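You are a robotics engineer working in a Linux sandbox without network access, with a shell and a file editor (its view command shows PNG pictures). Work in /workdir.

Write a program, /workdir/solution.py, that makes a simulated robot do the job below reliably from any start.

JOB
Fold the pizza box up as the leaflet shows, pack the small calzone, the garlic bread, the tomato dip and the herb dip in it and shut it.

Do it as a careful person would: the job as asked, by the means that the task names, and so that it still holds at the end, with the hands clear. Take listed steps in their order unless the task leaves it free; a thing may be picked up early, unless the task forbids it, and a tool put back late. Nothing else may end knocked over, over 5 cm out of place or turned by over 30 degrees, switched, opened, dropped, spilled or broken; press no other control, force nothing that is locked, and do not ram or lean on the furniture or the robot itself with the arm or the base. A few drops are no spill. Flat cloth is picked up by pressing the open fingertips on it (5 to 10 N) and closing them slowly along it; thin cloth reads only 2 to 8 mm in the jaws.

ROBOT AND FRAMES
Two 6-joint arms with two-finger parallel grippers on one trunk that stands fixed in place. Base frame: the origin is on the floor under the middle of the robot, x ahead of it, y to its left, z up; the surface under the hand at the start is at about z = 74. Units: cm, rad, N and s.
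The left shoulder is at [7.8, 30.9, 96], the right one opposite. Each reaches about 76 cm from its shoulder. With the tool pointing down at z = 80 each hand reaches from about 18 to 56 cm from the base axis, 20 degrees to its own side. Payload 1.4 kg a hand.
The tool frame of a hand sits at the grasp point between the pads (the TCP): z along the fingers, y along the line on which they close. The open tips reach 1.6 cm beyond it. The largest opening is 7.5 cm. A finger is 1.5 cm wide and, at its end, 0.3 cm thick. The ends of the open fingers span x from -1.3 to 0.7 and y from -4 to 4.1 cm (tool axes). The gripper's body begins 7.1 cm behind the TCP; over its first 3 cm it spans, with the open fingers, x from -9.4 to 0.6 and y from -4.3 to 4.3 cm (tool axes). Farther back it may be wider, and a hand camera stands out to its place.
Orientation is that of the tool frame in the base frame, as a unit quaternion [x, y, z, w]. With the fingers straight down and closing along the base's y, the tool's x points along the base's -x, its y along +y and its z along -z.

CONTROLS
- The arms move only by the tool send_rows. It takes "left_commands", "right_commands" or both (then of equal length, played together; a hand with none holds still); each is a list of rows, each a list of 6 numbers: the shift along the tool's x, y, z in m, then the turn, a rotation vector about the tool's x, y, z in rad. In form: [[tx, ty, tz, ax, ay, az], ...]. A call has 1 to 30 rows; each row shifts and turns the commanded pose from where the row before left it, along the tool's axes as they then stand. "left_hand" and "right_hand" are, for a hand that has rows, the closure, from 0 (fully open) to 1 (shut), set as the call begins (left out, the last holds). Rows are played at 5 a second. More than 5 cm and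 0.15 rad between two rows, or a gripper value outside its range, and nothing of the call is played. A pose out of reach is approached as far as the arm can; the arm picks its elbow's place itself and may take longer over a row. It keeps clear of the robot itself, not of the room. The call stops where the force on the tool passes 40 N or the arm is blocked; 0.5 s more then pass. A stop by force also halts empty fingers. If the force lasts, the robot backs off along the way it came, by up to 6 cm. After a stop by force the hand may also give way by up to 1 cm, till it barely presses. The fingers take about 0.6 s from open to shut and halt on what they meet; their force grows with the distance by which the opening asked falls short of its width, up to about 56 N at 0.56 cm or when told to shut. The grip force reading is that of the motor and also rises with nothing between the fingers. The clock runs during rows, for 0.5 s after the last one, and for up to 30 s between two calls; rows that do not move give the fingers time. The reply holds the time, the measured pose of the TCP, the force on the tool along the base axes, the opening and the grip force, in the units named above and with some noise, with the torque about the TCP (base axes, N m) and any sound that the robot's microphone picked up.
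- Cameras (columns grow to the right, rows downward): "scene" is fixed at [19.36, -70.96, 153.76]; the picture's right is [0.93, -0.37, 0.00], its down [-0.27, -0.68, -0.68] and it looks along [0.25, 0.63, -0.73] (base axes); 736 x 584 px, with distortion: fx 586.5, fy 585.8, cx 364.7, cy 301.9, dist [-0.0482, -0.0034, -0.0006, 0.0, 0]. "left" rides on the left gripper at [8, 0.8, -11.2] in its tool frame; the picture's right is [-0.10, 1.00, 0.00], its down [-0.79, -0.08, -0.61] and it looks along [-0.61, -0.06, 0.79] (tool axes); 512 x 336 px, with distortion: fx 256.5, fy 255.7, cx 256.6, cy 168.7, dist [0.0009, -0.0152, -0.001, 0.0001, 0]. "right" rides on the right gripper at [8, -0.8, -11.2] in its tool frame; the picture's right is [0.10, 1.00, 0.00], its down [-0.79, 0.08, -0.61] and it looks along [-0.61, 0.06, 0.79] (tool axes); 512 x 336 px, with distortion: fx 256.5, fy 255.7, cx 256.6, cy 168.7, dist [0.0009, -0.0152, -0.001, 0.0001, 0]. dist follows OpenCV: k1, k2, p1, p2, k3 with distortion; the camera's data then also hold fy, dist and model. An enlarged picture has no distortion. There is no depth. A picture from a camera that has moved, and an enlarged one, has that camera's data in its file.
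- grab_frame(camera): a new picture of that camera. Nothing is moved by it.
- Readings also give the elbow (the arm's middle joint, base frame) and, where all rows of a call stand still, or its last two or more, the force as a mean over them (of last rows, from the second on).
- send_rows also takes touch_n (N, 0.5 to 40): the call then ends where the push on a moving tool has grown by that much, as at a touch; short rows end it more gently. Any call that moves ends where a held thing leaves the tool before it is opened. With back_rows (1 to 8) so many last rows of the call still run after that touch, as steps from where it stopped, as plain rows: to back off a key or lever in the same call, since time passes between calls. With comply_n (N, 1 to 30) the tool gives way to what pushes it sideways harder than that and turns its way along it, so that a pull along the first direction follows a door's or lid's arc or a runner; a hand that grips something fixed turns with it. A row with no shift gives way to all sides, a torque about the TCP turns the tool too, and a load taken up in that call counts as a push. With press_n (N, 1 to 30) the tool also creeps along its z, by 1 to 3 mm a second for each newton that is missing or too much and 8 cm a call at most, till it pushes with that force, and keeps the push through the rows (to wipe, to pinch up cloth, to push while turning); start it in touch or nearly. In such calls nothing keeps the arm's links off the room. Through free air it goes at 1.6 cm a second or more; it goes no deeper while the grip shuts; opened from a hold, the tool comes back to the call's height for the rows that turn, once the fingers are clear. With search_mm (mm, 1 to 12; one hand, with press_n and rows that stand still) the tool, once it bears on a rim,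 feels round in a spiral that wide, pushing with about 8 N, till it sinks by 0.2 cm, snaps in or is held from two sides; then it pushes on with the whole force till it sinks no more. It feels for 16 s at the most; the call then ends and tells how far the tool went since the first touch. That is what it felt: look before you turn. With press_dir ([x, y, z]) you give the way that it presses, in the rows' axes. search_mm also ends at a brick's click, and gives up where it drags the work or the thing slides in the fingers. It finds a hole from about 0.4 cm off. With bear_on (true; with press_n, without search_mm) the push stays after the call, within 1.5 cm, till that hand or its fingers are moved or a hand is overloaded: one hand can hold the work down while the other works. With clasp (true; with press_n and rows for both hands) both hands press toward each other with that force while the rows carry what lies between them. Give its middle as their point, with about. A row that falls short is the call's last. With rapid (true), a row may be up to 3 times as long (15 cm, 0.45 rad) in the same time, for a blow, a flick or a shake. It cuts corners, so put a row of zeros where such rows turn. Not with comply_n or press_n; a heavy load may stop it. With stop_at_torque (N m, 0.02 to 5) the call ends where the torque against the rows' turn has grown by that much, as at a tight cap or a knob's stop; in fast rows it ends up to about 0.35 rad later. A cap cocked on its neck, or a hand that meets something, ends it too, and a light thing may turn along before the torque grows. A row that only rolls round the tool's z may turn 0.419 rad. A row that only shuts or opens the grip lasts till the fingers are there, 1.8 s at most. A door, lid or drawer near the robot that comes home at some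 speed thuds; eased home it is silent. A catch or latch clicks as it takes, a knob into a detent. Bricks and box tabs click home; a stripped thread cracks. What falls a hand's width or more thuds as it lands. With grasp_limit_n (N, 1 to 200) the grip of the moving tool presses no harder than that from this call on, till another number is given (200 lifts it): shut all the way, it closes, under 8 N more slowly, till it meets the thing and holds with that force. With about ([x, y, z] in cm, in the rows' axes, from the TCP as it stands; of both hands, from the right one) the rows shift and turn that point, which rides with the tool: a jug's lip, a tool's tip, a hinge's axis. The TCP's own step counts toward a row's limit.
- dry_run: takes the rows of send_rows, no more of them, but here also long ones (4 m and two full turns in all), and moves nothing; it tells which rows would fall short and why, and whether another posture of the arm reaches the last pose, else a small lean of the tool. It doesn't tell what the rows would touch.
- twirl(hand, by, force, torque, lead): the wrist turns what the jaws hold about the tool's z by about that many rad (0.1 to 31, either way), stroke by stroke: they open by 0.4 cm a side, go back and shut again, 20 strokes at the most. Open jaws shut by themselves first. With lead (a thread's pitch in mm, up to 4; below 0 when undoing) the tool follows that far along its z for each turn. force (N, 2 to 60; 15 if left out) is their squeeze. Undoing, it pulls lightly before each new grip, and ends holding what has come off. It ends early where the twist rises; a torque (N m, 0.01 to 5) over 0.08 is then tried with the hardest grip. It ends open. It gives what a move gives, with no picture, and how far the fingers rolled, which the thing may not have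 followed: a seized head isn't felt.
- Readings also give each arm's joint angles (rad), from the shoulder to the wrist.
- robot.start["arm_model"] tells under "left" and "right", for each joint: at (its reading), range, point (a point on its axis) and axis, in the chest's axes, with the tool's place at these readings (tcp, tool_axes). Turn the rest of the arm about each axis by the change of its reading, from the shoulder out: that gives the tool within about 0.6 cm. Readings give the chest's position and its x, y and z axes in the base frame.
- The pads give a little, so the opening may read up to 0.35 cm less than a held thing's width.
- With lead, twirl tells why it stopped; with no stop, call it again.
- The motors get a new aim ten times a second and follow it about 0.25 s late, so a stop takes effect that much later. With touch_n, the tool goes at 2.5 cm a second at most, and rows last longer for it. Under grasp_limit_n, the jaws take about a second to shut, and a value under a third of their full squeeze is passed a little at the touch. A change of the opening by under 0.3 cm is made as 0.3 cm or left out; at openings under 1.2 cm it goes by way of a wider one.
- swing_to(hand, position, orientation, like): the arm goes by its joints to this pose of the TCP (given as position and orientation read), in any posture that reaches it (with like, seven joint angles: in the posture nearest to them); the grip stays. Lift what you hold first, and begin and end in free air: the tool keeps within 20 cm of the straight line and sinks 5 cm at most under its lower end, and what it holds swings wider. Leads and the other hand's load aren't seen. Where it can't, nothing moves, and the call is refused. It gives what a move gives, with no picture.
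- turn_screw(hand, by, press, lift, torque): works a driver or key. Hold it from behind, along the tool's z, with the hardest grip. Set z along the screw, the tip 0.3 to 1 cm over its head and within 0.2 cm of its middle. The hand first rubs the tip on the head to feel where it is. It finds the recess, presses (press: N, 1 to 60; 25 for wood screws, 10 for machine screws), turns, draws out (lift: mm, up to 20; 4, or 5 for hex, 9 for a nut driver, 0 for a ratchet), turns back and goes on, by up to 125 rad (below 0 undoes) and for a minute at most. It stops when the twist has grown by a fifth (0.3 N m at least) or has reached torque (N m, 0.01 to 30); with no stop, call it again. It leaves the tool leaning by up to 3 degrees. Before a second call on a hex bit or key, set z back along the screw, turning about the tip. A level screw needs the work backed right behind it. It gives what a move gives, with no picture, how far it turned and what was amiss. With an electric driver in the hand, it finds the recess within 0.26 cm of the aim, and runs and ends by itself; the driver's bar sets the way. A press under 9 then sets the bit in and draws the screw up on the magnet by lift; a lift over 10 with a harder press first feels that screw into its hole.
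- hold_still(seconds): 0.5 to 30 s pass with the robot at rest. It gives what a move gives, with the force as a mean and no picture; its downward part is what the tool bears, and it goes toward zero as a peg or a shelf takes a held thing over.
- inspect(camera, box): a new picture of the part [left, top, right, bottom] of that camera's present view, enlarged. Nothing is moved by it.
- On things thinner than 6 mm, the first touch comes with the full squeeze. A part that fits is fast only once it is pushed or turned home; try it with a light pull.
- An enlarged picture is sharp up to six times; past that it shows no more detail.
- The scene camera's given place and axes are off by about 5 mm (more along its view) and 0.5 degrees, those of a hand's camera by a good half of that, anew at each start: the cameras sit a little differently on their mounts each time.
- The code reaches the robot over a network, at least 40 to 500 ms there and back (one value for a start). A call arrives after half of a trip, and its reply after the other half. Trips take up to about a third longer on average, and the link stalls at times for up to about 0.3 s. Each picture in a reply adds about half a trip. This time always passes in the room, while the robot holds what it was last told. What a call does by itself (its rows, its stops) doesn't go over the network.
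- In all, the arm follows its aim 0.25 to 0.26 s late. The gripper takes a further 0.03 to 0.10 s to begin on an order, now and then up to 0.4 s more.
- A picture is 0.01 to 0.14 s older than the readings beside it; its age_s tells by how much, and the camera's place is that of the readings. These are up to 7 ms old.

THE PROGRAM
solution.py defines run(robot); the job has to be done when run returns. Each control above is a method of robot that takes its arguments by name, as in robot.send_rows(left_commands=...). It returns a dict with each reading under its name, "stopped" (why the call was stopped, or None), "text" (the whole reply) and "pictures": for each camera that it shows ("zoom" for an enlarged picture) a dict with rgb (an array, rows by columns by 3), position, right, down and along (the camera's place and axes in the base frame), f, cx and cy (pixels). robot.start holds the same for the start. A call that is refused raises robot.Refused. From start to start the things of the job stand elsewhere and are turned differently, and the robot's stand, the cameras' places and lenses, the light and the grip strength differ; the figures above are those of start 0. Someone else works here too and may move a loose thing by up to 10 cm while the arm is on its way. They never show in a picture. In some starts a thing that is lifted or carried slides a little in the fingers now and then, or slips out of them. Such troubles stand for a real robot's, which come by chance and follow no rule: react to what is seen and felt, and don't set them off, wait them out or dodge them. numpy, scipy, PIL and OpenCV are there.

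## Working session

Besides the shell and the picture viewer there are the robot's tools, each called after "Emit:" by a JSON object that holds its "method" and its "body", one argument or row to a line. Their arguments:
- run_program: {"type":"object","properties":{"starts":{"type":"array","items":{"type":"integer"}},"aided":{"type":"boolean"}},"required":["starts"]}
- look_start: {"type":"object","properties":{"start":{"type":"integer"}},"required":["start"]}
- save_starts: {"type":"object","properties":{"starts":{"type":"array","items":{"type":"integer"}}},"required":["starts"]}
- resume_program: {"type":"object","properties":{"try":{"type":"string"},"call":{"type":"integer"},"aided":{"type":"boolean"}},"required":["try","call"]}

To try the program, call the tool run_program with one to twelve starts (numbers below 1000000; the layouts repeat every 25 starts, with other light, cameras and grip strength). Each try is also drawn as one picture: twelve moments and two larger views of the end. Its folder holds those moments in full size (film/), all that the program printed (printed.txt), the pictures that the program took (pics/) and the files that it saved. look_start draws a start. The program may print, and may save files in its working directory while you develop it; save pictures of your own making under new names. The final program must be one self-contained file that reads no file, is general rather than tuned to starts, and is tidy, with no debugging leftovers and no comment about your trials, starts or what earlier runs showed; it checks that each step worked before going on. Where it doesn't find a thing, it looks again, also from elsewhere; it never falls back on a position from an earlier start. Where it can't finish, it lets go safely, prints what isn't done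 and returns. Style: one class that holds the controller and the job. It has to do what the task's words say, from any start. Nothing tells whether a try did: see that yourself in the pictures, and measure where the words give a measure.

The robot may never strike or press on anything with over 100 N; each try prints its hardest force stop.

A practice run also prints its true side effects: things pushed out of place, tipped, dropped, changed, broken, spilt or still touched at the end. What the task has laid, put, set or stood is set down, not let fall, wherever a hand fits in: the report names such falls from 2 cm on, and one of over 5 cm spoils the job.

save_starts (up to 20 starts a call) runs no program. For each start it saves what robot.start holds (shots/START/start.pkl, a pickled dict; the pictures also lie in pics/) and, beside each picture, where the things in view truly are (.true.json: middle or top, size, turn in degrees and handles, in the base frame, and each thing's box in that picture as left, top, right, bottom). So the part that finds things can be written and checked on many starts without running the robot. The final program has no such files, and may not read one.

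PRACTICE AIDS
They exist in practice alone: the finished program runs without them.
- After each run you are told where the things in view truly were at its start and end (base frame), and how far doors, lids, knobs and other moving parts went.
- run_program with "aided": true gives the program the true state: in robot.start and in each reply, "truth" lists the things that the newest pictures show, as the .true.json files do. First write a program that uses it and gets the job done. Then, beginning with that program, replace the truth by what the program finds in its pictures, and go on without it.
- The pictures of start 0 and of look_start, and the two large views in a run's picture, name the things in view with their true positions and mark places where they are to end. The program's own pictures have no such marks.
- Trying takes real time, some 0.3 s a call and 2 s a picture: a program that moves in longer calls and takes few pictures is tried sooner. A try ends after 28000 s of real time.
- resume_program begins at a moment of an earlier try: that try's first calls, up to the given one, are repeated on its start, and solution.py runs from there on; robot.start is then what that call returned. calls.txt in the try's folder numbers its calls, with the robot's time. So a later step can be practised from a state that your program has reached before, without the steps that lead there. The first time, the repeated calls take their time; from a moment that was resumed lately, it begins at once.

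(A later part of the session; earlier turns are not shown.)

```bash
cd /workdir && export OMP_NUM_THREADS=1 && cmp solution.py tmp/final_105.py && echo same && python3 tmp/inside.py 107 && ls tmp/in_107.png tmp/end_107.png && cat tmp/seq.py && python3 tmp/seq.py 107
```

```text
same
tmp/end_107.png
tmp/in_107.png
# seq.py RUN : the order of pictures (L/R = a look at the box, l/r = a single hand picture, s = scene)
import sys, glob
for d in sorted(glob.glob('runs/%s*' % sys.argv[1])):
    P = sorted((int(p.split('/')[-1].split('_')[0]), p.split('_')[-1][:-4]) for p in glob.glob(d + '/pics/*.png'))
    z = {k for k, c in P if c == 'zoom'}
    s = ''.join(c[0].upper() if k - 1 in z else c[0] for k, c in P if c != 'zoom' and k + 1 not in z)
    print(d[-3:], s[s.index('rrrrrrrrr') + 9:])
167 rsrlllrrrrrRLLLLLLLRRRRRRRRRRLLRLRRRRRLLLLLLLLLLLLRllllLlllLlrrRrrrRrRLRRR
168 rsrlllrrRLLLLLLLLRRRRRRRRRRRLLRRLLRRRRRRLLLLLLLlLLLLRllllLlllLlrrRrrrRrRLRRR
169 rsrlllrrRLLlLLrLLRRRRRRRRRRLLRLRRRRRLLLLLLLLLLLLRllllllLlllLlrrRrrrRrRLRRR
170 rsrlllrrrrrRLLLrLLLLRRRRRRRRRRRLLRLRRRRRLLLLLLLLLLLLLRllllLlllLlrrRrrrRrRLRRR
171 rsrlllrrrrrrrrRLLLLLLLRRRRRrRRRRLLRLRRRrRLLLLLLLLLLLLRlllllllLlllLlrrRrrrRrRLRRR
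172 rsrlllrrrrrLrRRRRRrRLLLLLLLLLLRRLRLLLLLRRRRRRRRRRRRLllllLlllLlllLlrrrrRrrrRrLRLLL
173 rsrlllrrrrrrrrRLLLLLLLRRRRRRRRRRLLRLRRRRRLLLLLLLLLLLLLRllllLlllLlrrRrrrrrRrRLRRR
174 rsrlllrrrrrrrrRLLLllLLLLRRRRRRRRRRLLRLrRRRRLLLLLLLLLLLLRllllLlllLlrrRrrrRrRLRRR
175 rsrlllrrrrrrrrRLLLLLLLRRRRrRRRRRRLLRLRRRRRLLLLLLLLLLLLRllllLlllLlrrRrrrRrRLRRRR
176 rsrlllrrRLLLLLLLRRRRRRRRRRLLRLRRRRRLLLLLLLLLLLLLRllllLlllLlllLlllLlrrRrrrRrRLRRRR
177 rsrlllrrrrrRLLLLLlLRRRRRRRRRRLLRLRRRRRLLLLLLLLLLLLRllllLlllLlrrRrrrRrRLRRR
178 rsrlllrrrrrrrRLLLLLLLRRRRRRRRRRLLRLRRRRRLLLLrLLLLLLLLRllllLlllLlllLlllLlrrRrrrRrRLRRR
```

View /workdir/tmp/in_107.png

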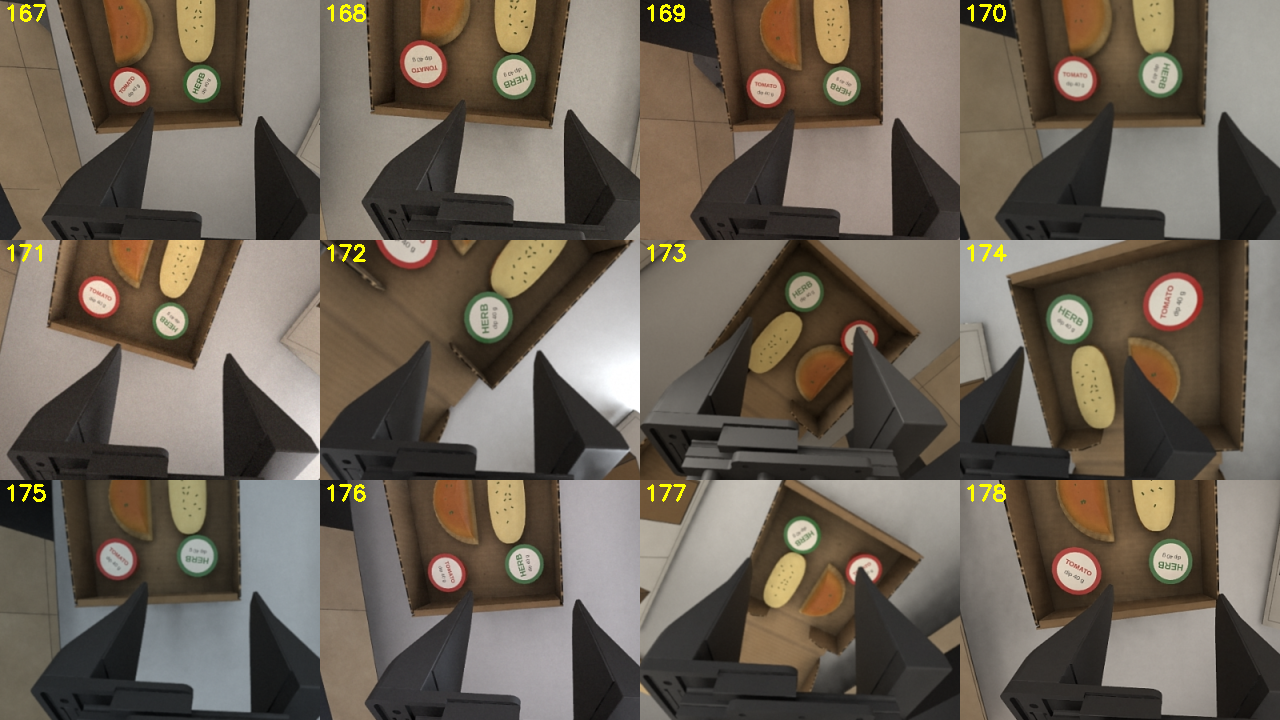

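View /workdir/tmp/end_107.png

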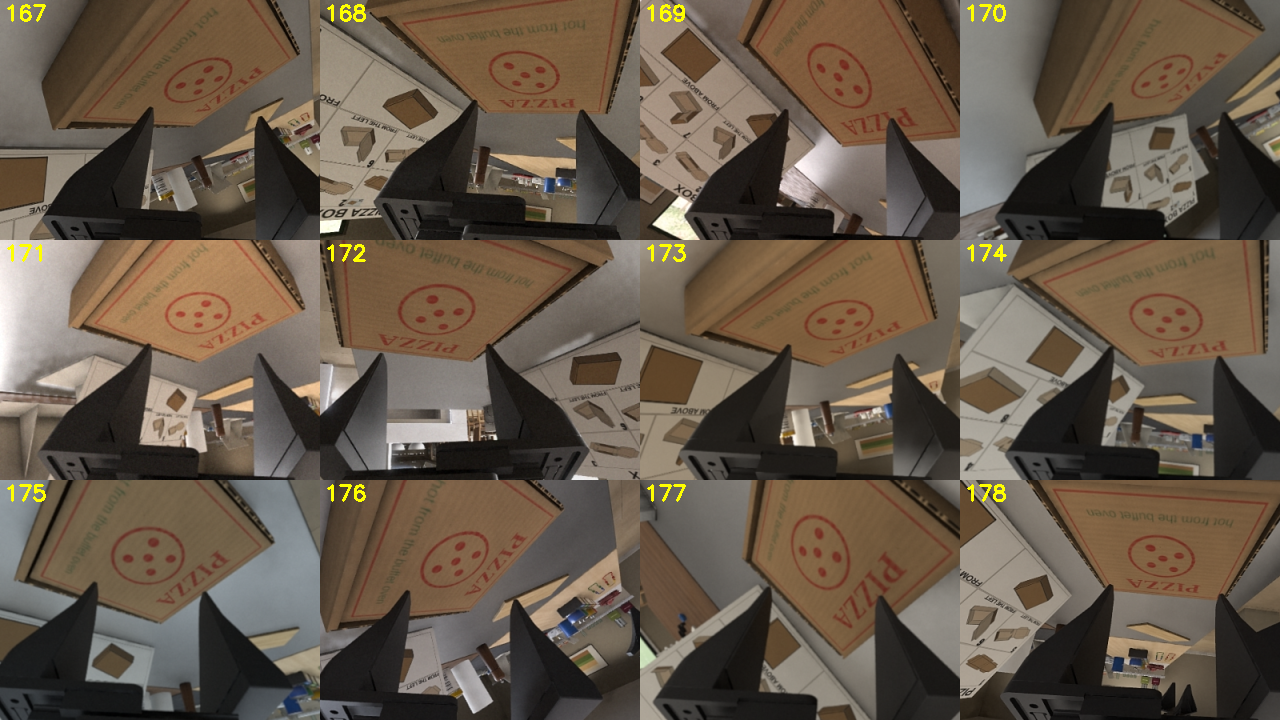

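```bash
cd /workdir && for s in 168 170 172 176 178; do echo "== $s"; ls runs/107_start$s; cat runs/107_start$s/printed.txt | cut -c1-300; grep -n -i -E "force|stop|block" runs/107_start$s/calls.txt | grep -v -i touch | head -5 | cut -c1-300; done; head -5 runs/107_start168/calls.txt | cut -c1-250; for s in 168 172; do ls runs/107_start$s/pics/*.png | sed 's/.*\///' | sort -n | tail -40 | tr '\n' ' '; echo; done
```

```text
== 168
calls.txt
film
film.png
pics
printed.txt
solution.py
Could not roll the front wall: a move was stopped.
The box is packed and shut.
== 170
calls.txt
film
film.png
pics
printed.txt
solution.py
Could not fold the sides and front ears: a move was stopped.
The box is packed and shut.
== 172
calls.txt
film
film.png
pics
printed.txt
solution.py
The box is packed and shut.
== 176
calls.txt
film
film.png
pics
printed.txt
solution.py
The calzone slipped out of the fingers.
The box is packed and shut.
== 178
calls.txt
film
film.png
pics
printed.txt
solution.py
The calzone slipped out of the fingers.
The box is packed and shut.
1 0.2 s dry_run
2 3.0 s send_rows
3 3.4 s dry_run
4 6.7 s send_rows
5 7.1 s grab_frame
1109_left.png 1114_left.png 1117_left.png 1155_right.png 1156_zoom.png 1157_left.png 1160_left.png 1163_left.png 1166_left.png 1207_right.png 1208_zoom.png 1209_left.png 1212_left.png 1217_right.png 1221_right.png 1256_left.png 1257_zoom.png 1258_right.png 1261_right.png 1264_right.png 1267_right.png 1301_left.png 1302_zoom.png 1303_right.png 1306_right.png 1309_left.png 1310_zoom.png 1311_right.png 1324_right.png 1325_zoom.png 1326_left.png 1356_left.png 1357_zoom.png 1358_right.png 1388_left.png 1389_zoom.png 1390_right.png 1412_left.png 1413_zoom.png 1414_right.png 
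1163_left.png 1203_right.png 1204_zoom.png 1205_left.png 1208_left.png 1211_left.png 1216_left.png 1251_right.png 1252_zoom.png 1253_left.png 1256_left.png 1261_right.png 1264_right.png 1268_right.png 1271_right.png 1308_left.png 1309_zoom.png 1310_right.png 1313_right.png 1316_right.png 1321_right.png 1369_left.png 1370_zoom.png 1371_right.png 1374_right.png 1379_right.png 1380_zoom.png 1381_left.png 1394_left.png 1395_zoom.png 1396_right.png 1427_right.png 1428_zoom.png 1429_left.png 1458_right.png 1459_zoom.png 1460_left.png 1482_right.png 1483_zoom.png 1484_left.png 
```

```bash
cd /workdir && python3 - <<'E'
import cv2, numpy as np
a=[('168','1258_right'),('168','1261_right'),('168','1303_right'),('172','1371_right'),('172','1374_right'),('172','1381_left')]
I=[]
for s,n in a:
    im=cv2.imread(f'runs/107_start{s}/pics/{n}.png'); cv2.putText(im,s+' '+n,(4,20),0,.6,(0,255,255),2); I.append(im)
cv2.imwrite('tmp/close_107.png',np.vstack([np.hstack(I[:3]),np.hstack(I[3:])]))
E
grep -n "a move was stopped" solution.py; grep -n "slipped out" solution.py
```

```text
860:                self.break_off(HANDS, 'a move was stopped')
2327:                    print('The %s slipped out of the fingers.' % name)
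```

View /workdir/tmp/close_107.png

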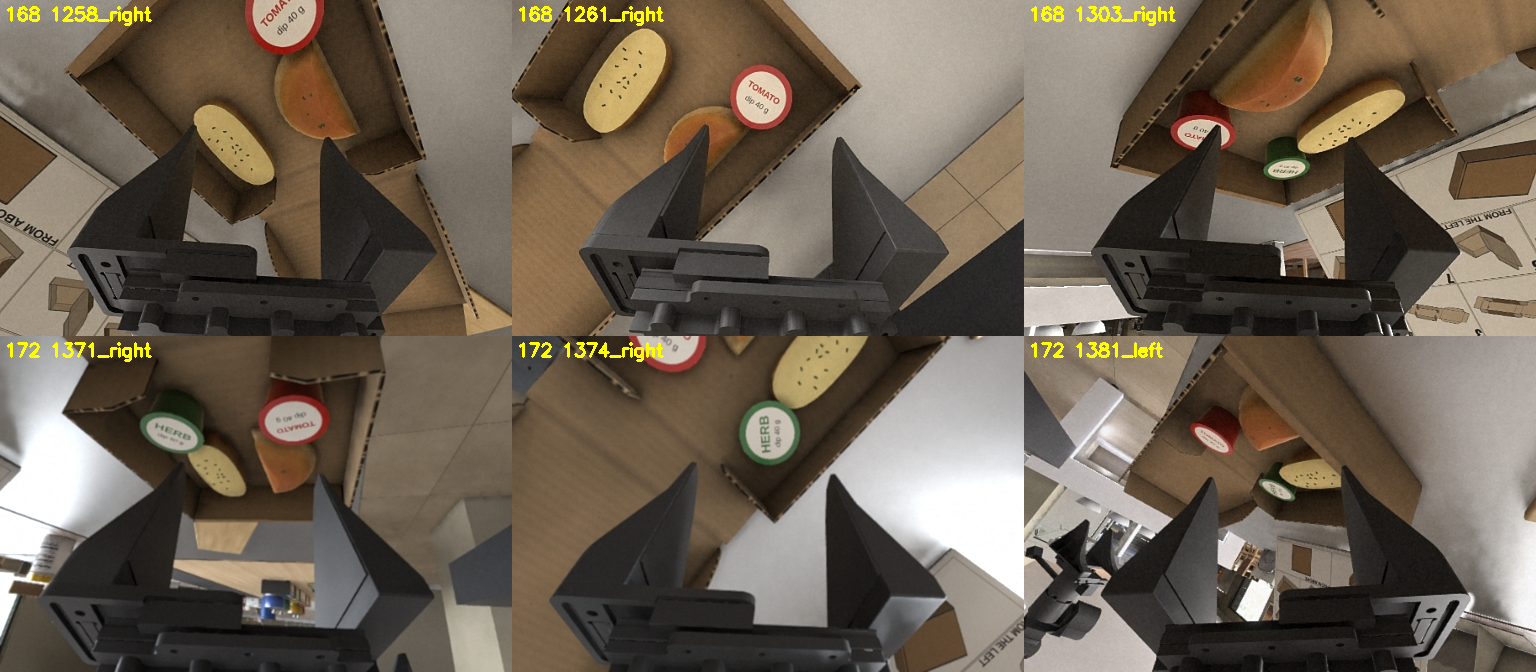

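View /workdir/runs/107_start168/film.png

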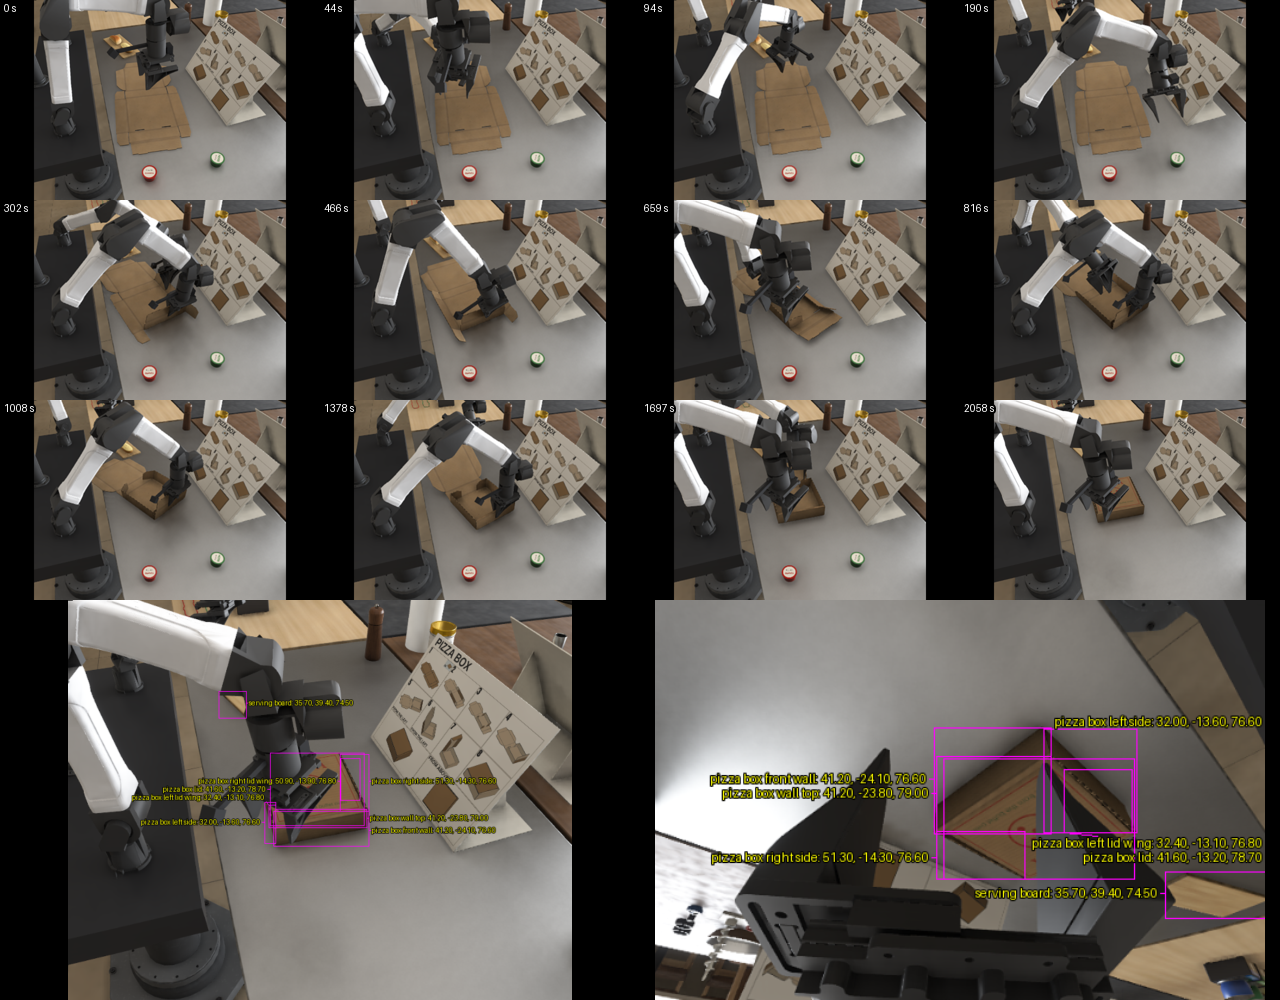

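```bash
cd /workdir && sed -n 825,900p solution.py; grep -n "def roll\|def fold_\|roll the front\|fold the sides" solution.py
```

```text
        self.clicks += str(reply.get('heard')).count('click')
        return reply

    def send(self, aims, **settings):
        """Sends the arms through these joint aims, with the fingers at their set widths."""
        count = np.arange(max(map(len, aims.values())))
        aims = {hand: rows.take(count, 0, mode='clip') for hand, rows in aims.items()}
        poses = {hand: np.concatenate([[arm.command], read_pose(
            arm, np.clip(aims[hand], arm.low + .003, arm.high - .003))])
            for hand, arm in self.arms.items() if hand in aims}
        steps = {hand: np.linalg.inv(p[:-1]) @ p[1:] for hand, p in poses.items()}
        parts = np.max([np.maximum(np.linalg.norm(s[:, :3, 3], axis=1) / 4.9,
                                   np.linalg.norm(rotvec_of(s), axis=1) / .148)
                        for s in steps.values()], 0).astype(int) + 1
        rows = {hand: [np.r_[apply(spin(-w * k / n), step[:3, 3]) / 100, w] / n
                       for step, w, n in zip(s, rotvec_of(s), parts) for k in range(n)]
                for hand, s in steps.items()}
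        for first in range(0, parts.sum(), 30):
            batch = {hand + '_commands': np.array(r[first:first + 30]).tolist()
                     for hand, r in rows.items()}
            if 'fall short' in self.call('dry_run', **batch)['text']:
                self.break_off(aims, 'a move is out of reach')
            grips = {hand + '_hand': 1 - self.arms[hand].width / OPEN for hand in aims}
            reply = self.call('send_rows', **batch, **grips, **settings)
            for hand, arm in self.arms.items():
                for row in rows.get(hand, [])[first:first + 30]:
                    arm.command = arm.command @ shift(100 * row[:3]) @ spin(row[3:])
            self.heed_stop(reply)
            slip = re.search(r'row (\d+).*left the tool', reply['stopped'] or '')
            if slip:
                self.lost_at = {hand: self.tip(hand) for hand in HANDS}
                played = np.searchsorted(parts.cumsum(), first + int(slip[1]))
                return self.send({hand: aims[hand][played:] if hand in aims else self.staying(hand)
                                  for hand in HANDS}, **settings)
            if reply['stopped']:
                self.break_off(HANDS, 'a move was stopped')

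    def wait(self, seconds):
        if self.heed_stop(self.call('hold_still', seconds=seconds)):
            self.break_off(HANDS, 'a hand was overloaded')

    def heed_stop(self, reply):
        """A stop makes the measured pose the commanded one."""
        for hand, arm in self.arms.items():
            if reply['stopped'] or hand + ' hand out of reach' in reply['text']:
                arm.command, arm.checks = read_pose(arm, self.joints(hand))[0], .3
        return reply['stopped']

    def break_off(self, hands, why):
        """After a move that was not played out, goes on from where the arms are."""
        for hand in hands:
            self.slacken(hand)
        raise RuntimeError(why)

    def slacken(self, hand):
        arm = self.arms[hand]
        arm.goal, arm.contact = self.joints(hand), TIP * UP
        arm.lead, arm.force = np.zeros(6), np.zeros(3)

    def aims(self, hand, goals, forces):
        """Joint aims that lead the goals by the joints' friction and by the force to be given."""
        arm = self.arms[hand]
        if abs(goals[-1] - arm.goal).max() > .01:
            goals, forces = [*goals, goals[-1], goals[-1]], [*forces, forces[-1], forces[-1]]
        aims = []
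        for goal, trailing in zip(goals, friction(arm, goals)):
            step, arm.goal = goal - arm.goal, goal
            arm.lead = np.clip(arm.lead + step / .002, -1, 1)
            arm.trim = arm.trim * np.exp(-abs(step) / .05) * (arm.trim * arm.lead > 0)
            aims.append(goal + arm.lead * trailing + arm.trim + DRAG * step)
        arm.force = forces[-1]
        return aims + strain(arm, goals, forces)

    def check_command(self, hand):
        """A stop shifts the commanded pose unreported; in free air the joints show where it lies."""
        arm, q = self.arms[hand], self.joints(hand)
1550:    def roll_options(self, table):
1557:    def roll_way(self, table=TUCK, alone=True):
2036:    def fold_front_ear(self, name):
2066:    def fold_back_ears(self):
2148:    def roll_front(self):
2230:    def fold_wings(self):
2250:    def fold_flap(self):
2612:                ('fold the sides and front ears', self.raise_sides, ('front', *SIDES, *FRONT[3:])),
2614:                ('roll the front wall', self.roll_front, FRONT[:3]),
```

```bash
cd /workdir && for s in 167 168 170; do echo "== $s"; ls runs/107_start$s/pics/*.png | sed 's/.*\///' | sort -n | grep zoom | sed 's/_zoom.png//' | tr '\n' ' '; echo; done
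```

```text
== 167
098 194 236 250 294 310 326 362 380 394 409 433 450 458 489 514 529 536 571 585 625 645 684 697 713 738 797 824 840 862 883 892 923 932 965 974 1007 1019 1043 1054 1068 1134 1189 1229 1266 1276 1297 1330 1363 1388 
== 168
101 146 185 195 234 250 268 313 331 349 362 378 404 413 420 452 477 494 502 535 551 576 588 601 617 630 662 682 732 747 773 809 844 866 886 911 920 951 960 999 1008 1041 1053 1077 1088 1102 1156 1208 1257 1302 1310 1325 1357 1389 1413 
== 170
096 173 213 231 282 299 310 357 375 388 404 442 472 489 496 532 559 576 583 616 630 668 688 733 746 761 787 845 877 894 919 928 949 958 989 998 1035 1044 1077 1086 1111 1126 1139 1195 1252 1301 1359 1369 1385 1417 1448 1473 
```

```bash
cd /workdir && sed -n 1960,2200p solution.py; sed -n 2570,2648p solution.py
```

```text
            for _ in self.until({name: 32}):
                if self.holder is None:
                    self.take_blank()
                if side == self.near:
                    self.lean_outward()
                way = self.bring((39, -9, 10), lambda: self.side_way(name), aloft=side == self.near)
                self.take_aloft(way)
                moves = way.moves
                askew = difference(moves[-1] @ way.poses[2], way.poses[1])
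                along = [nudge(move @ way.poses[2], askew * share ** 4)
                         for move, share in zip(moves, np.linspace(0, 1, len(moves)))]
                self.together({self.holder: moves[::-1] @ self.held_at, way.hand: along[::-1]})
                self.follow(way.hand, way.poses[3])
                self.wait(2)
                self.follow(way.hand, way.poses[2])
                self.release(way.hand)
                self.follow(way.hand, way.poses[4])
                self.push(self.holder, -10 * UP)
                self.push(self.holder, 0)
                self.folds.update({name: 43, side + ' front ear': -10})
                self.look(way.hand, name)

    def lay_front_down(self, plan, liked):
        """Leaves the blank with its front end flat, at a place where the plan works."""
        hand = self.front_hand
        if self.holder is None and not feasible(plan):
            self.take_blank()
        if self.holder == hand:
            self.bring(liked, plan, self.flatten_way)
            self.rest(self.rear_hand)
            self.let_go(9)
            self.folds['front'] = 45
            self.look(hand, 'front')
        for _ in range(3):
            if self.folds['front'] < 22:
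                return
            way = self.flatten_way()
            self.rest(self.rear_hand)
            self.travel(hand, way.poses[0], 0)
            self.follow(hand, way.poses[1:], pace=1.2)
            self.push(hand, -8 * UP)
            self.lift_off(hand)
            self.folds['front'] = 14
            self.look(hand, 'front')
        raise RuntimeError('the front wall does not lie down')

    def raise_side(self, side):
        """Bends a side over till it stays upright, and holds it while its front ear is folded in."""
        name, ear, hand = side + ' side', side + ' front ear', self.rear_hand
        for _ in self.until({name: 74, ear: 60}):
            self.lay_front_down(lambda: self.overbend_way(name), (39, -9, 10))
            self.rest(self.front_hand)
            way = self.overbend_way(name)
            self.travel(hand, way.poses[0], OPEN)
            self.follow(hand, way.poses[1])
            self.settle(hand, .3)
            self.take(hand)
            if self.folds[name] < 78:
                self.follow(hand, way.poses[2:5 if self.folds[ear] < 30 else 4], -3 * UP)
                self.wait(15)
                self.follow(hand, way.poses[5], 0)
                self.folds[side + ' back ear'] -= 5
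            self.follow(hand, way.poses[6], -5 * UP)
            self.folds[name], self.holder = 85, hand
            self.held_at = shift((self.pose(hand) - way.poses[6])[2, 3] * UP) @ way.poses[6]
            self.follow(hand, self.held_at, -3 * UP)
            self.look(self.front_hand, name)
            if self.folds[ear] < 60:
                ahead = {self.near: lambda: self.overbend_way(self.far + ' side'),
                         self.far: lambda: self.sweep_way(self.near + ' back ear', 115, alone=True)}
                self.bring((39, -3, 21), lambda: self.ear_way(ear), ahead[side])
                self.fold_front_ear(ear)
            self.let_go(5, 4)
            self.rest(hand)
            self.look(self.front_hand, name, ear)

    def fold_front_ear(self, name):
        hand = self.front_hand
        self.push(self.holder, -10 * UP)
        self.look(hand)
        way = self.ear_way(name)
        self.travel(hand, way.poses[0], OPEN)
        self.follow(hand, shift(1.5 * UP) @ way.poses[1])
        self.settle(hand, .3)
        self.follow(hand, way.poses[1], -2 * UP, pace=.5)
        self.push(hand, -8 * UP)
        self.follow(hand, way.poses[2], width=3.5, pace=3)
        self.follow(hand, way.poses[3:-2], 0, OPEN, pace=1.2)
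        self.settle(hand, .4)
        self.wait(2)
        self.follow(hand, way.poses[-2:])
        self.folds[name] = 78

    def sweep(self, way, seconds):
        hand = way.hand
        self.travel(hand, shift(5 * UP) @ way.poses[0], 0)
        self.follow(hand, way.poses[:-1])
        self.follow(hand, way.poses[-1], pace=.7)
        self.settle(hand, .2)
        self.wait(seconds)
        self.follow(hand, [*way.poses[-2:0:-1], shift(5 * UP) @ way.poses[1]])

    def raise_sides(self):
        for side in (self.near, self.far):
            self.raise_side(side)

    def fold_back_ears(self):
        for _ in self.until(dict.fromkeys(BACK_EARS, 40)):
            self.lay_front_down(self.back_ears_way, (41, -3, 21))
            self.rest(self.rear_hand)
            self.press(self.back_ears_way(), 15)
            self.look(self.rear_hand)
            for name in BACK_EARS:
                if self.folds[name] < 40:
                    self.sweep(self.sweep_way(name, 115), 1)
                    self.folds[name] = 60
            self.look(self.rear_hand, *BACK_EARS)
            self.lift_off(self.front_hand)

    def stroke(self, table):
        """Leads the front hand through a table of places, openings and forces at the front wall."""
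        way = self.roll_way(table, alone=False)
        self.travel(way.hand, way.poses[0], way.width)
        forces = np.array([self.box[:3, :3] @ (0, y, z) for *_, y, z in table])
        for width, rows in itertools.groupby(range(1, len(table)), lambda k: table[k][3]):
            rows = list(rows)
            self.follow(way.hand, way.poses[rows], forces[rows], width, pace=1)
        width = self.pinch(way.hand, rows=6)
        return width

    def seat_tabs(self):
        """With the rolled wall lightly between the fingers, draws it down till the tabs click.

        Where that is not enough, the hand leans over, so that its rail presses on the wall too.
        """
        hand = self.front_hand
        for _ in range(12):
            self.release(hand, 1.5)
            pose = self.goal(hand)
            if self.pulls >= 3:
                with contextlib.suppress(RuntimeError):
                    pose = self.leaning_way().poses[0]
            self.follow(hand, shift(0, 0, TABLE + 2.2 - apply(pose, TIP * UP)[2]) @ pose)
            self.settle(hand, .4)
            width = self.pinch(hand, 8, rows=8)
            if width > 1.15:
                self.pinch(hand, rows=6)
                continue
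            along, _, height = apply(np.linalg.inv(self.box) @ self.pose(hand), RAIL)
            if abs(along) < 9 and height < 8.8:
                self.arms[hand].contact = RAIL
            newtons = np.linspace(10, 42, 16).clip(max=30)
            self.follow(hand, [self.goal(hand)] * len(newtons), np.outer(newtons, -UP))
            self.pulls += 1
            if self.tabs_are_in():
                return

    def tabs_are_in(self):
        """A click between two calls goes unheard, so a wall that stands after seven pulls counts too."""
        return self.clicks >= 2 or self.pulls >= 7

    def look_at_front(self):
        square = dict.fromkeys(FRONT + SIDES, 90)
        if self.clicks < 2:
            self.look(self.front_hand, *FRONT[:3])
        else:
            self.folds.update(square)
            self.look(self.front_hand, 'front')
        if self.folds['front'] < 82:
            self.clicks = self.pulls = 0
        if self.tabs_are_in():
            self.folds.update(square)

    def crease_front(self):
        """Bends the front wall up against the ears, and slides the box to where it can be rolled."""
        self.raise_front()
        hand, hinge = self.front_hand, self.box @ self.hinge('front')
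        self.follow(hand, turn(hinge[:3, 0], self.folds['front'] - 94, hinge[:3, 3]) @ self.held_at)
        self.wait(5)
        self.follow(hand, self.held_at)
        self.lift_off(self.rear_hand)
        self.bring((39, -5, 12), self.roll_way, lambda: self.roll_way(RETUCK),
                   lambda: self.best(hand, self.leaning_options(), FRONT, alone=True))
        self.rest(self.rear_hand)
        self.let_go(9)
        self.folds['front'] = 52
        self.look(hand, 'front')

    def roll_front(self):
        """Raises the front wall, rolls the inner wall over the ears and seats its tabs."""
        hand = self.front_hand
        for _ in range(8):
            if self.folds['front'] > 82:
                self.press_wall_top()
            if self.tabs_are_in():
                return
            rolled = self.folds['top'] + self.folds['inner']
            if rolled < 28 and self.folds['front'] < 42:
                self.crease_front()
                continue
            table = HOOK if rolled < 28 else TUCK if rolled < 56 else RETUCK
            if not feasible(lambda: self.roll_way(table, alone=False)):
                self.lift_off(self.rear_hand)
            self.hold_down(*map(self.roll_options, {table, TUCK}), self.leaning_options())
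            width = self.stroke(table)
            if .6 < width < 2.2 and self.tip(hand)[2] < TABLE + 4:
                self.seat_tabs()
            elif table == HOOK:
                self.release(hand)
                self.back_off(hand, 6)
                self.folds['top'] = 42
                self.look(hand, 'front', 'top')
                continue
            elif width > 2.2:
                self.lift_off(self.rear_hand)
            self.release(hand, OPEN if width > 2.2 else 4)
            self.back_off(hand, 8)
            self.look_at_front()
        raise RuntimeError('the tabs do not go into their slots')

    def press_wall_top(self):
        """Presses the seated tabs fully home."""
        hand = self.front_hand
        if self.arms[self.rear_hand].force.any():
            self.lift_off(self.rear_hand)
        self.rest(self.rear_hand)
        way = self.best(hand, self.press_options([(0, -9.6)], 5.3, OPEN, (90, 270), 18), FRONT)
        self.travel(hand, way.poses[0], OPEN)
        self.follow(hand, shift(.7 * UP) @ way.poses[1])
        self.settle(hand)
        self.follow(hand, way.poses[1], pace=.5)
        for newtons in (10, 18, 26):
            self.push(hand, -newtons * UP)
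        self.lift_off(hand)
        self.look_at_front()

    # ------------------------------------------------------------ creasing the lid

    def set_back_ears(self):
        """The back wall gets past the ears only if these stay square."""
        for name in BACK_EARS:
        front, rear = self.front_hand, self.rear_hand
        for name in ITEMS:
            self.things.pop(name, None)
        self.rest(rear)
        self.look(front)
        if not self.is_shut():
            self.lower_lid()
        self.press(self.best(front, self.press_options([(0, -7)], 5.2, 0, most=21), PANELS), 18)
        self.push(rear, 0)
        self.back_off(rear, 6)
        self.wait(5)
        if self.tip(front)[2] > TABLE + 5.4:
            raise RuntimeError('the lid does not go all the way down')
        self.lift_off(front)
        self.rest(rear)
        self.folds.update(back=88, lid=93, flap=86)
        self.look(front, 'lid')
        self.rest(front)
        if not self.is_shut():
            raise RuntimeError('the lid does not stay shut')

    # ------------------------------------------------------------ the whole job

    def stand_clear(self):
        """Puts down and lets go of what the hands hold, and takes them out of the way."""
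        for hand in sorted(HANDS, key=lambda hand: hand == self.holder):
            wider = min(OPEN, self.reading[hand + '_grip_width'] + 3.5)
            moves = [functools.partial(self.release, hand, wider), functools.partial(self.back_off, hand, 6),
                     functools.partial(self.lift_off, hand), functools.partial(self.rest, hand)]
            if hand == self.holder:
                moves.insert(0, functools.partial(self.follow, hand, self.held_at, 0))
            for move in moves:
                with contextlib.suppress(RuntimeError, self.robot.Refused):
                    move()
        self.holder = None

    def steps(self):
        """What is to be done, how, and which creases that may leave at any angle."""
        return [('find the box', self.calibrate, None),
                ('find the food', self.find_things, None),
                ('make room', self.make_room, None),
                ('crease the sides', self.start_sides, ('front', *SIDES)),
                ('fold the sides and front ears', self.raise_sides, ('front', *SIDES, *FRONT[3:])),
                ('fold the back ears in', self.fold_back_ears, ('front', *BACK_EARS)),
                ('roll the front wall', self.roll_front, FRONT[:3]),
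                ('square the back ears', self.set_back_ears, BACK_EARS),
                ('raise the lid and fold its wings in', self.fold_wings, LID),
                ('fold the flap in', self.fold_flap, LID[:3]),
                *[('pack the ' + name, functools.partial(self.pack, name), ()) for name in ITEMS],
                ('shut the box', self.shut, LID[:3])]

    def attempt(self, what, step, creases):
        """Tries a step up to three times, each time from what the cameras then show."""
        for again in range(3):
            self.variety = 1.5 * again
            try:
                if again and creases is not None:
                    self.look(HANDS[again % 2], *creases)
                step()
                return True
            except (RuntimeError, ValueError, self.robot.Refused) as trouble:
                print('Could not %s: %s.' % (what, trouble))
                self.stand_clear()
        return False

    def run(self):
        steps = self.steps()
        while steps and self.attempt(*steps[0]):
            steps.pop(0)
        if steps:
            print('Not done: %s.' % ', '.join(what for what, _, _ in steps))
        else:
            print('The box is packed and shut.')
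        if self.items['calzone'] is not ITEMS['calzone']:
            print('The calzone does not lie the right way up.')


def run(robot):
    Job(robot).run()
```

```bash
cd /workdir && python3 - <<'E'
for s in (167,168,170):
    L=[l.split() for l in open(f'runs/107_start{s}/calls.txt')]
    print('==',s); t0=0; out=[]; k=0
    for n,t,_,c in (l[:4] for l in L):
        t=float(t)
        if c=='inspect':
            k+=1; out.append(f'\n[{k}:{n}@{t:.0f}]')
        elif c=='send_rows': out.append(f'{t-t0:.1f}')
        elif c=='hold_still': out.append(f'h{t-t0:.0f}')
        t0=t
    R=' '.join(out).split('\n')
    print('\n'.join(R[10:30] if s!=168 else R[20:33]))
E
```

```text
== 167
[10:355@444] 3.5 3.7 1.1 1.1 1.6 3.5 
[11:370@462] 2.3 3.8 1.9 1.7 3.5 h16 2.2 2.3 1.3 3.1 
[12:392@503] 3.3 2.1 0.8 0.9 0.9 0.9 2.7 
[13:409@518] 1.1 1.5 
[14:416@522] 5.5 1.7 1.7 1.1 1.3 3.3 0.9 h3 2.3 1.0 1.9 1.9 3.5 5.3 
[15:446@560] 3.0 3.1 1.9 0.9 1.9 3.5 h16 2.3 2.5 1.2 2.9 
[16:470@603] 2.9 1.4 0.9 1.0 1.0 2.9 
[17:485@617] 1.1 2.5 
[18:492@622] 4.7 1.7 0.9 1.2 1.9 1.1 1.3 3.3 0.9 h3 2.2 0.9 1.7 1.8 3.3 2.1 
[19:526@658] 4.7 2.1 0.9 1.3 3.6 
[20:539@677] 3.5 5.8 1.7 1.1 0.9 0.9 h2 4.9 6.7 1.2 3.5 2.5 0.9 0.9 0.9 0.9 h2 3.9 3.9 
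[21:578@729] 1.3 1.7 3.1 4.7 2.1 0.9 1.3 3.1 
[22:597@753] 2.5 1.7 0.9 2.3 2.9 2.9 1.5 1.5 1.7 h6 1.9 1.5 1.7 6.1 2.3 0.8 0.9 3.9 
[23:635@801] 3.8 0.9 1.6 2.5 2.3 
[24:648@814] 2.1 4.2 2.1 0.9 1.2 3.3 
[25:663@832] 5.9 6.1 1.5 1.5 1.5 1.5 2.1 0.9 1.9 2.1 2.9 
[26:688@864] 2.9 5.1 1.2 1.5 1.7 1.2 1.3 1.9 0.8 1.1 1.3 2.3 1.9 0.9 1.1 1.0 2.3 4.1 0.8 1.7 1.3 2.7 4.1 0.9 1.7 2.3 2.5 
[27:745@924] 1.5 1.7 3.6 5.1 1.5 1.5 1.1 1.1 1.2 1.7 1.7 3.0 
[28:772@952] 4.5 2.1 0.9 1.5 1.9 3.8 
[29:787@971] 1.0 2.1 3.7 1.7 0.9 0.9 1.0 h11 3.5 2.9 
== 168
[20:486@745] 5.7 4.9 2.3 1.1 1.5 3.3 
[21:501@771] 3.7 2.1 1.2 2.5 3.1 3.1 1.7 1.5 1.7 2.2 5.1 
[22:526@805] 5.5 2.3 1.2 4.9 
[23:537@833] 4.5 1.1 1.7 2.7 2.6 
[24:550@850] 2.5 4.0 1.3 1.3 1.9 2.9 
[25:565@869] 3.3 2.3 1.1 1.5 4.9 
[26:578@888] 3.9 4.3 1.9 1.1 1.1 1.2 h2 4.5 6.7 3.7 2.7 1.3 h2 4.1 3.1 
[27:609@940] 1.5 1.9 3.4 5.5 2.2 1.2 1.5 2.7 
[28:628@967] 3.5 2.1 1.1 1.1 1.1 1.2 2.5 3.1 3.1 1.4 1.1 1.3 2.1 1.1 1.9 4.3 1.1 1.5 2.1 1.1 1.9 2.7 3.3 
[29:677@1024] 3.1 5.1 2.3 1.1 1.5 3.4 
[30:692@1048] 3.7 6.3 1.7 1.7 1.7 1.6 2.3 1.1 2.3 2.3 2.3 
[31:717@1082] 2.7 5.3 1.5 1.7 1.5 1.5 2.1 1.1 1.6 1.5 2.9 4.3 1.3 1.5 2.6 2.7 
[32:752@1128] 1.7 1.9 4.3 5.5 1.7 1.1 1.1 1.1 1.1 1.7 1.4 1.3 1.3 1.9 1.9 3.3 
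== 170
[10:351@409] 3.0 3.5 1.0 1.0 1.6 3.6 
[11:366@424] 2.4 4.6 1.8 1.3 0.8 1.2 1.8 0.8 1.5 3.8 0.8 1.0 2.1 0.8 1.6 1.8 3.2 
[12:403@458] 3.2 4.8 1.8 0.8 0.8 1.0 1.8 3.6 h16 2.2 2.2 0.8 1.9 
[13:431@505] 2.0 1.3 0.8 0.8 0.8 0.8 2.4 
[14:448@516] 1.0 1.6 
[15:455@519] 5.1 1.6 1.8 1.0 1.2 3.1 0.8 0.8 0.8 h3 2.2 1.0 1.6 1.8 4.0 4.2 
[16:489@555] 2.1 4.6 1.7 0.8 0.8 1.6 3.6 h16 2.2 2.4 1.3 2.6 
[17:515@598] 2.6 1.6 0.8 0.8 0.8 0.8 2.0 
[18:532@610] 1.0 1.6 
[19:539@614] 5.2 1.6 0.8 1.6 1.0 1.2 3.1 0.8 h3 2.2 1.2 1.2 1.8 3.8 4.4 
[20:571@648] 3.4 2.0 0.8 1.4 3.8 
[21:584@665] 2.2 5.2 2.8 0.8 0.8 0.7 0.9 h2 5.6 5.6 4.2 2.3 0.8 0.8 0.9 h2 4.8 3.2 
[22:621@712] 1.2 1.6 2.5 4.4 2.0 0.8 1.2 2.2 
[23:640@732] 2.0 1.6 0.9 0.8 0.8 0.8 2.2 2.7 2.8 1.4 1.4 1.6 h6 1.8 1.6 1.8 5.6 2.0 0.8 0.8 5.0 
[24:684@780] 5.0 0.9 1.6 2.4 2.6 
[25:697@793] 2.4 5.1 2.0 0.8 1.2 2.2 
[26:712@810] 3.0 6.0 1.4 1.4 1.4 1.2 2.0 0.8 1.8 1.8 3.0 
[27:737@835] 3.2 5.0 1.2 1.4 1.5 1.2 1.7 1.8 0.7 1.0 1.2 2.2 1.8 0.8 1.2 0.8 2.2 4.0 0.8 2.0 1.2 2.6 3.9 0.8 2.0 2.2 2.6 
[28:794@891] 1.5 1.7 4.8 5.0 1.4 0.8 0.8 1.4 0.9 1.0 1.1 1.6 1.6 3.2 
[29:825@921] 3.0 2.0 0.8 0.8 1.4 2.4 4.6 
```

```bash
cd /workdir && sed -n 364,384p runs/107_start170/calls.txt | tr '\n' ';'; echo; sed -n 626,660p runs/107_start168/calls.txt | tr '\n' ';'; echo; grep -n "def raise_front" -A32 solution.py; grep -n "def overbend_way" -A28 solution.py; grep -n "def settle" -A24 solution.py
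```

```text
364 423.8 s send_rows;365 423.9 s grab_frame;366 424.0 s inspect;367 424.3 s grab_frame;368 425.0 s dry_run;369 427.4 s send_rows;370 427.5 s dry_run;371 432.1 s send_rows;372 432.2 s dry_run;373 434.0 s send_rows;374 434.1 s dry_run;375 435.4 s send_rows;376 435.4 s dry_run;377 436.2 s send_rows;378 436.3 s dry_run;379 437.5 s send_rows;380 437.6 s dry_run;381 439.4 s send_rows;382 439.5 s dry_run;383 440.3 s send_rows;384 440.4 s dry_run;
626 966.1 s send_rows;627 966.5 s grab_frame;628 967.1 s inspect;629 967.7 s grab_frame;630 968.4 s dry_run;631 971.9 s send_rows;632 972.3 s dry_run;633 974.4 s send_rows;634 974.8 s dry_run;635 975.9 s send_rows;636 976.3 s dry_run;637 977.4 s send_rows;638 977.8 s dry_run;639 978.9 s send_rows;640 979.3 s dry_run;641 980.5 s send_rows;642 980.9 s dry_run;643 983.4 s send_rows;644 983.8 s dry_run;645 986.9 s send_rows;646 987.3 s dry_run;647 990.4 s send_rows;648 990.8 s dry_run;649 992.2 s send_rows;650 992.6 s dry_run;651 993.7 s send_rows;652 994.1 s dry_run;653 995.4 s send_rows;654 995.8 s dry_run;655 997.9 s send_rows;656 998.3 s dry_run;657 999.4 s send_rows;658 999.9 s dry_run;659 1001.8 s send_rows;660 1002.2 s dry_run;
1908:    def raise_front(self):
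1909-        """Takes the front end of the blank up, and ends with the front hand shut on it."""
1910-        hand = self.front_hand
1911-        self.hold_down(self.raise_options())
1912-        for _ in range(4):
1913-            way, inward = self.best(hand, self.raise_options(), FRONT), self.box[:3, 1]
1914-            over, planted, at_edge = way.poses[:3]
1915-            if self.folds['front'] < 5:
1916-                self.travel(hand, over, way.width)
1917-                self.follow(hand, shift(0, 0, .9) @ planted)
1918-                self.settle(hand)
1919-                for loosening in (True, False):
1920-                    self.follow(hand, planted, -3 * UP, pace=.3)
1921-                    self.follow(hand, at_edge, 5 * inward - 3 * UP, pace=.15)
1922-                    if loosening:
1923-                        self.follow(hand, [shift(0, 0, z) @ at_edge for z in (1.6, .6)], 5 * inward, pace=.5)
1924-                        self.follow(hand, shift(0, 0, .6) @ planted, 0, pace=.3)
1925-            else:
1926-                self.travel(hand, shift(-1.5 * inward) @ over, way.width)
1927-                self.follow(hand, shift(.5 * UP - 1.5 * inward) @ planted)
1928-                self.settle(hand)
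1929-                self.follow(hand, shift(.5 * UP + .5 * inward) @ at_edge, 5 * inward, pace=.5)
1930-            self.follow(hand, way.poses[3:6], 5 * inward, pace=.8)
1931-            self.follow(hand, way.poses[6:-1], 2 * inward)
1932-            if self.pinch(hand) > .1:
1933-                self.follow(hand, way.poses[-1], 0)
1934-                self.folds['front'], self.holder, self.held_at = way.angle, hand, way.poses[-1]
1935-                return
1936-            self.look(hand, 'front')
1937-        raise RuntimeError('the front wall does not come up')
1938-
1939-    def take_blank(self):
1940-        """The front hand takes the blank by its raised front end, to slide it about."""
1483:    def overbend_way(self, name):
1484-        """A side that stands half up is taken by its faces and turned to its crease's end."""
1485-        hinge = self.hinge(name)
1486-        edge = polar(0, self.folds[name], PANELS[name].length)
1487-        options = []
1488-        for along, lean, roll in itertools.product(vec(0, 3, 6) * hinge[1, 0], range(-40, 41, 10), (0, 180)):
1489-            around = finger_pose(vec(along, .7 * edge[1], 1.2), 0, lean, roll)
1490-            held = finger_pose(vec(along, 0, 2), 0, lean, roll)
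1491-            turned = [turn(EX, 90 - a) @ held for a in (90, 118, 146, 118, 85)]
1492-            way = [shift(0, 0, 5) @ around, around, *turned, shift(0, 0, 5) @ held]
1493-            options.append(option(hinge @ way, 1.0, (lean / 40) ** 2 + along ** 2 / 200))
1494-        return self.best(self.rear_hand, options, [n for n in PANELS if rides_on(n, name)], alone=True)
1495-
1496-    def ear_way(self, name):
1497-        """One finger keeps the front wall down, the other sweeps the ear beside it into the box."""
1498-        x, y, _ = self.hinge(name)[:3, 3]
1499-        frame, away = shift(x, y, 0) @ turn(UP, 90 * np.sign(x)), -np.sign(x)
1500-        options = []
1501-        for tilt, lean, roll in itertools.product((0, -8, -16), range(-40, 41, 10), (0, 180)):
1502-            over_box = away * cos(roll) < 0
1503-            overhang = max(0, 47 * over_box - away * lean)
1504-            if overhang < 20:
1505-                lead, low = .55 + 4 * sin(overhang), CARD + .55 * abs(sin(lean))
1506-                way = [((3.3, -2.3, z), OPEN) for z in (6, 0)] + [((3.3, 1.7, 0), 3.5)]
1507-                way += [((3.3 * cos(a), 3.3 * sin(a), .8), OPEN) for a in (40, 65, 90, 115, 136, 90)]
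1508-                way += [((1.2, 3.3, 6), OPEN)]
1509-                poses = [finger_pose(vec(away * (x + lead), y, z + low - width * sin(tilt)),
1510-                                     tilt, lean, roll, width) for (x, y, z), width in way]
1511-                cost = (tilt ** 2 + overhang ** 2 / 2) / 200 + lean ** 2 / 2000 + 1.5 * over_box
957:    def settle(self, hand, within=.15):
958-        """Works the joints that friction holds off their goals closer to them."""
959-        arm = self.arms[hand]
960-        levers = jacobian(arm, arm.goal)[0, :3]
961-        for _ in range(4):
962-            miss = arm.goal - self.joints(hand)
963-            if not within < np.linalg.norm(levers @ miss) < 2.5:
964-                break
965-            matters = abs(miss) * np.linalg.norm(levers, axis=0).clip(10) > within / 2
966-            led = np.sign(miss) * arm.lead > .8
967-            arm.trim = arm.trim + matters * led * .9 * miss.clip(-.025, .025)
968-            arm.lead = np.where(matters & ~led, .85 * np.sign(miss), arm.lead)
969-            self.grip(hand, arm.width, rows=1)
970-
971-    # ------------------------------------------------------------ planning
972-
973-    def solids(self, without=(), box=None, **folds):
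974-        """All that the arms have to keep clear of."""
975-        named = dict(self.things)
976-        if self.box is not None:
977-            poses = panel_poses(self.box if box is None else box, {**self.folds, **folds})
978-            for name, panel in PANELS.items():
979-                named[name] = block(poses[name], panel.corners.min(0) - CARD / 2 * UP,
980-                                    panel.corners.max(0) + CARD / 2 * UP)
981-        return [TABLE_TOP] + [solid for name, solid in named.items() if name not in without]
```

```bash
cd /workdir && cat > solution.py <<'E'
def run(robot):
    r = robot.start
    print(r['stopped'])
    for k in r:
        if any(w in k for w in ('position', 'force', 'width', 'heard')) and 'chest' not in k:
            print(k, r[k])
    for c in ('scene', 'left', 'right'):
        robot.grab_frame(camera=c)
E
```

```text
(no output)
```

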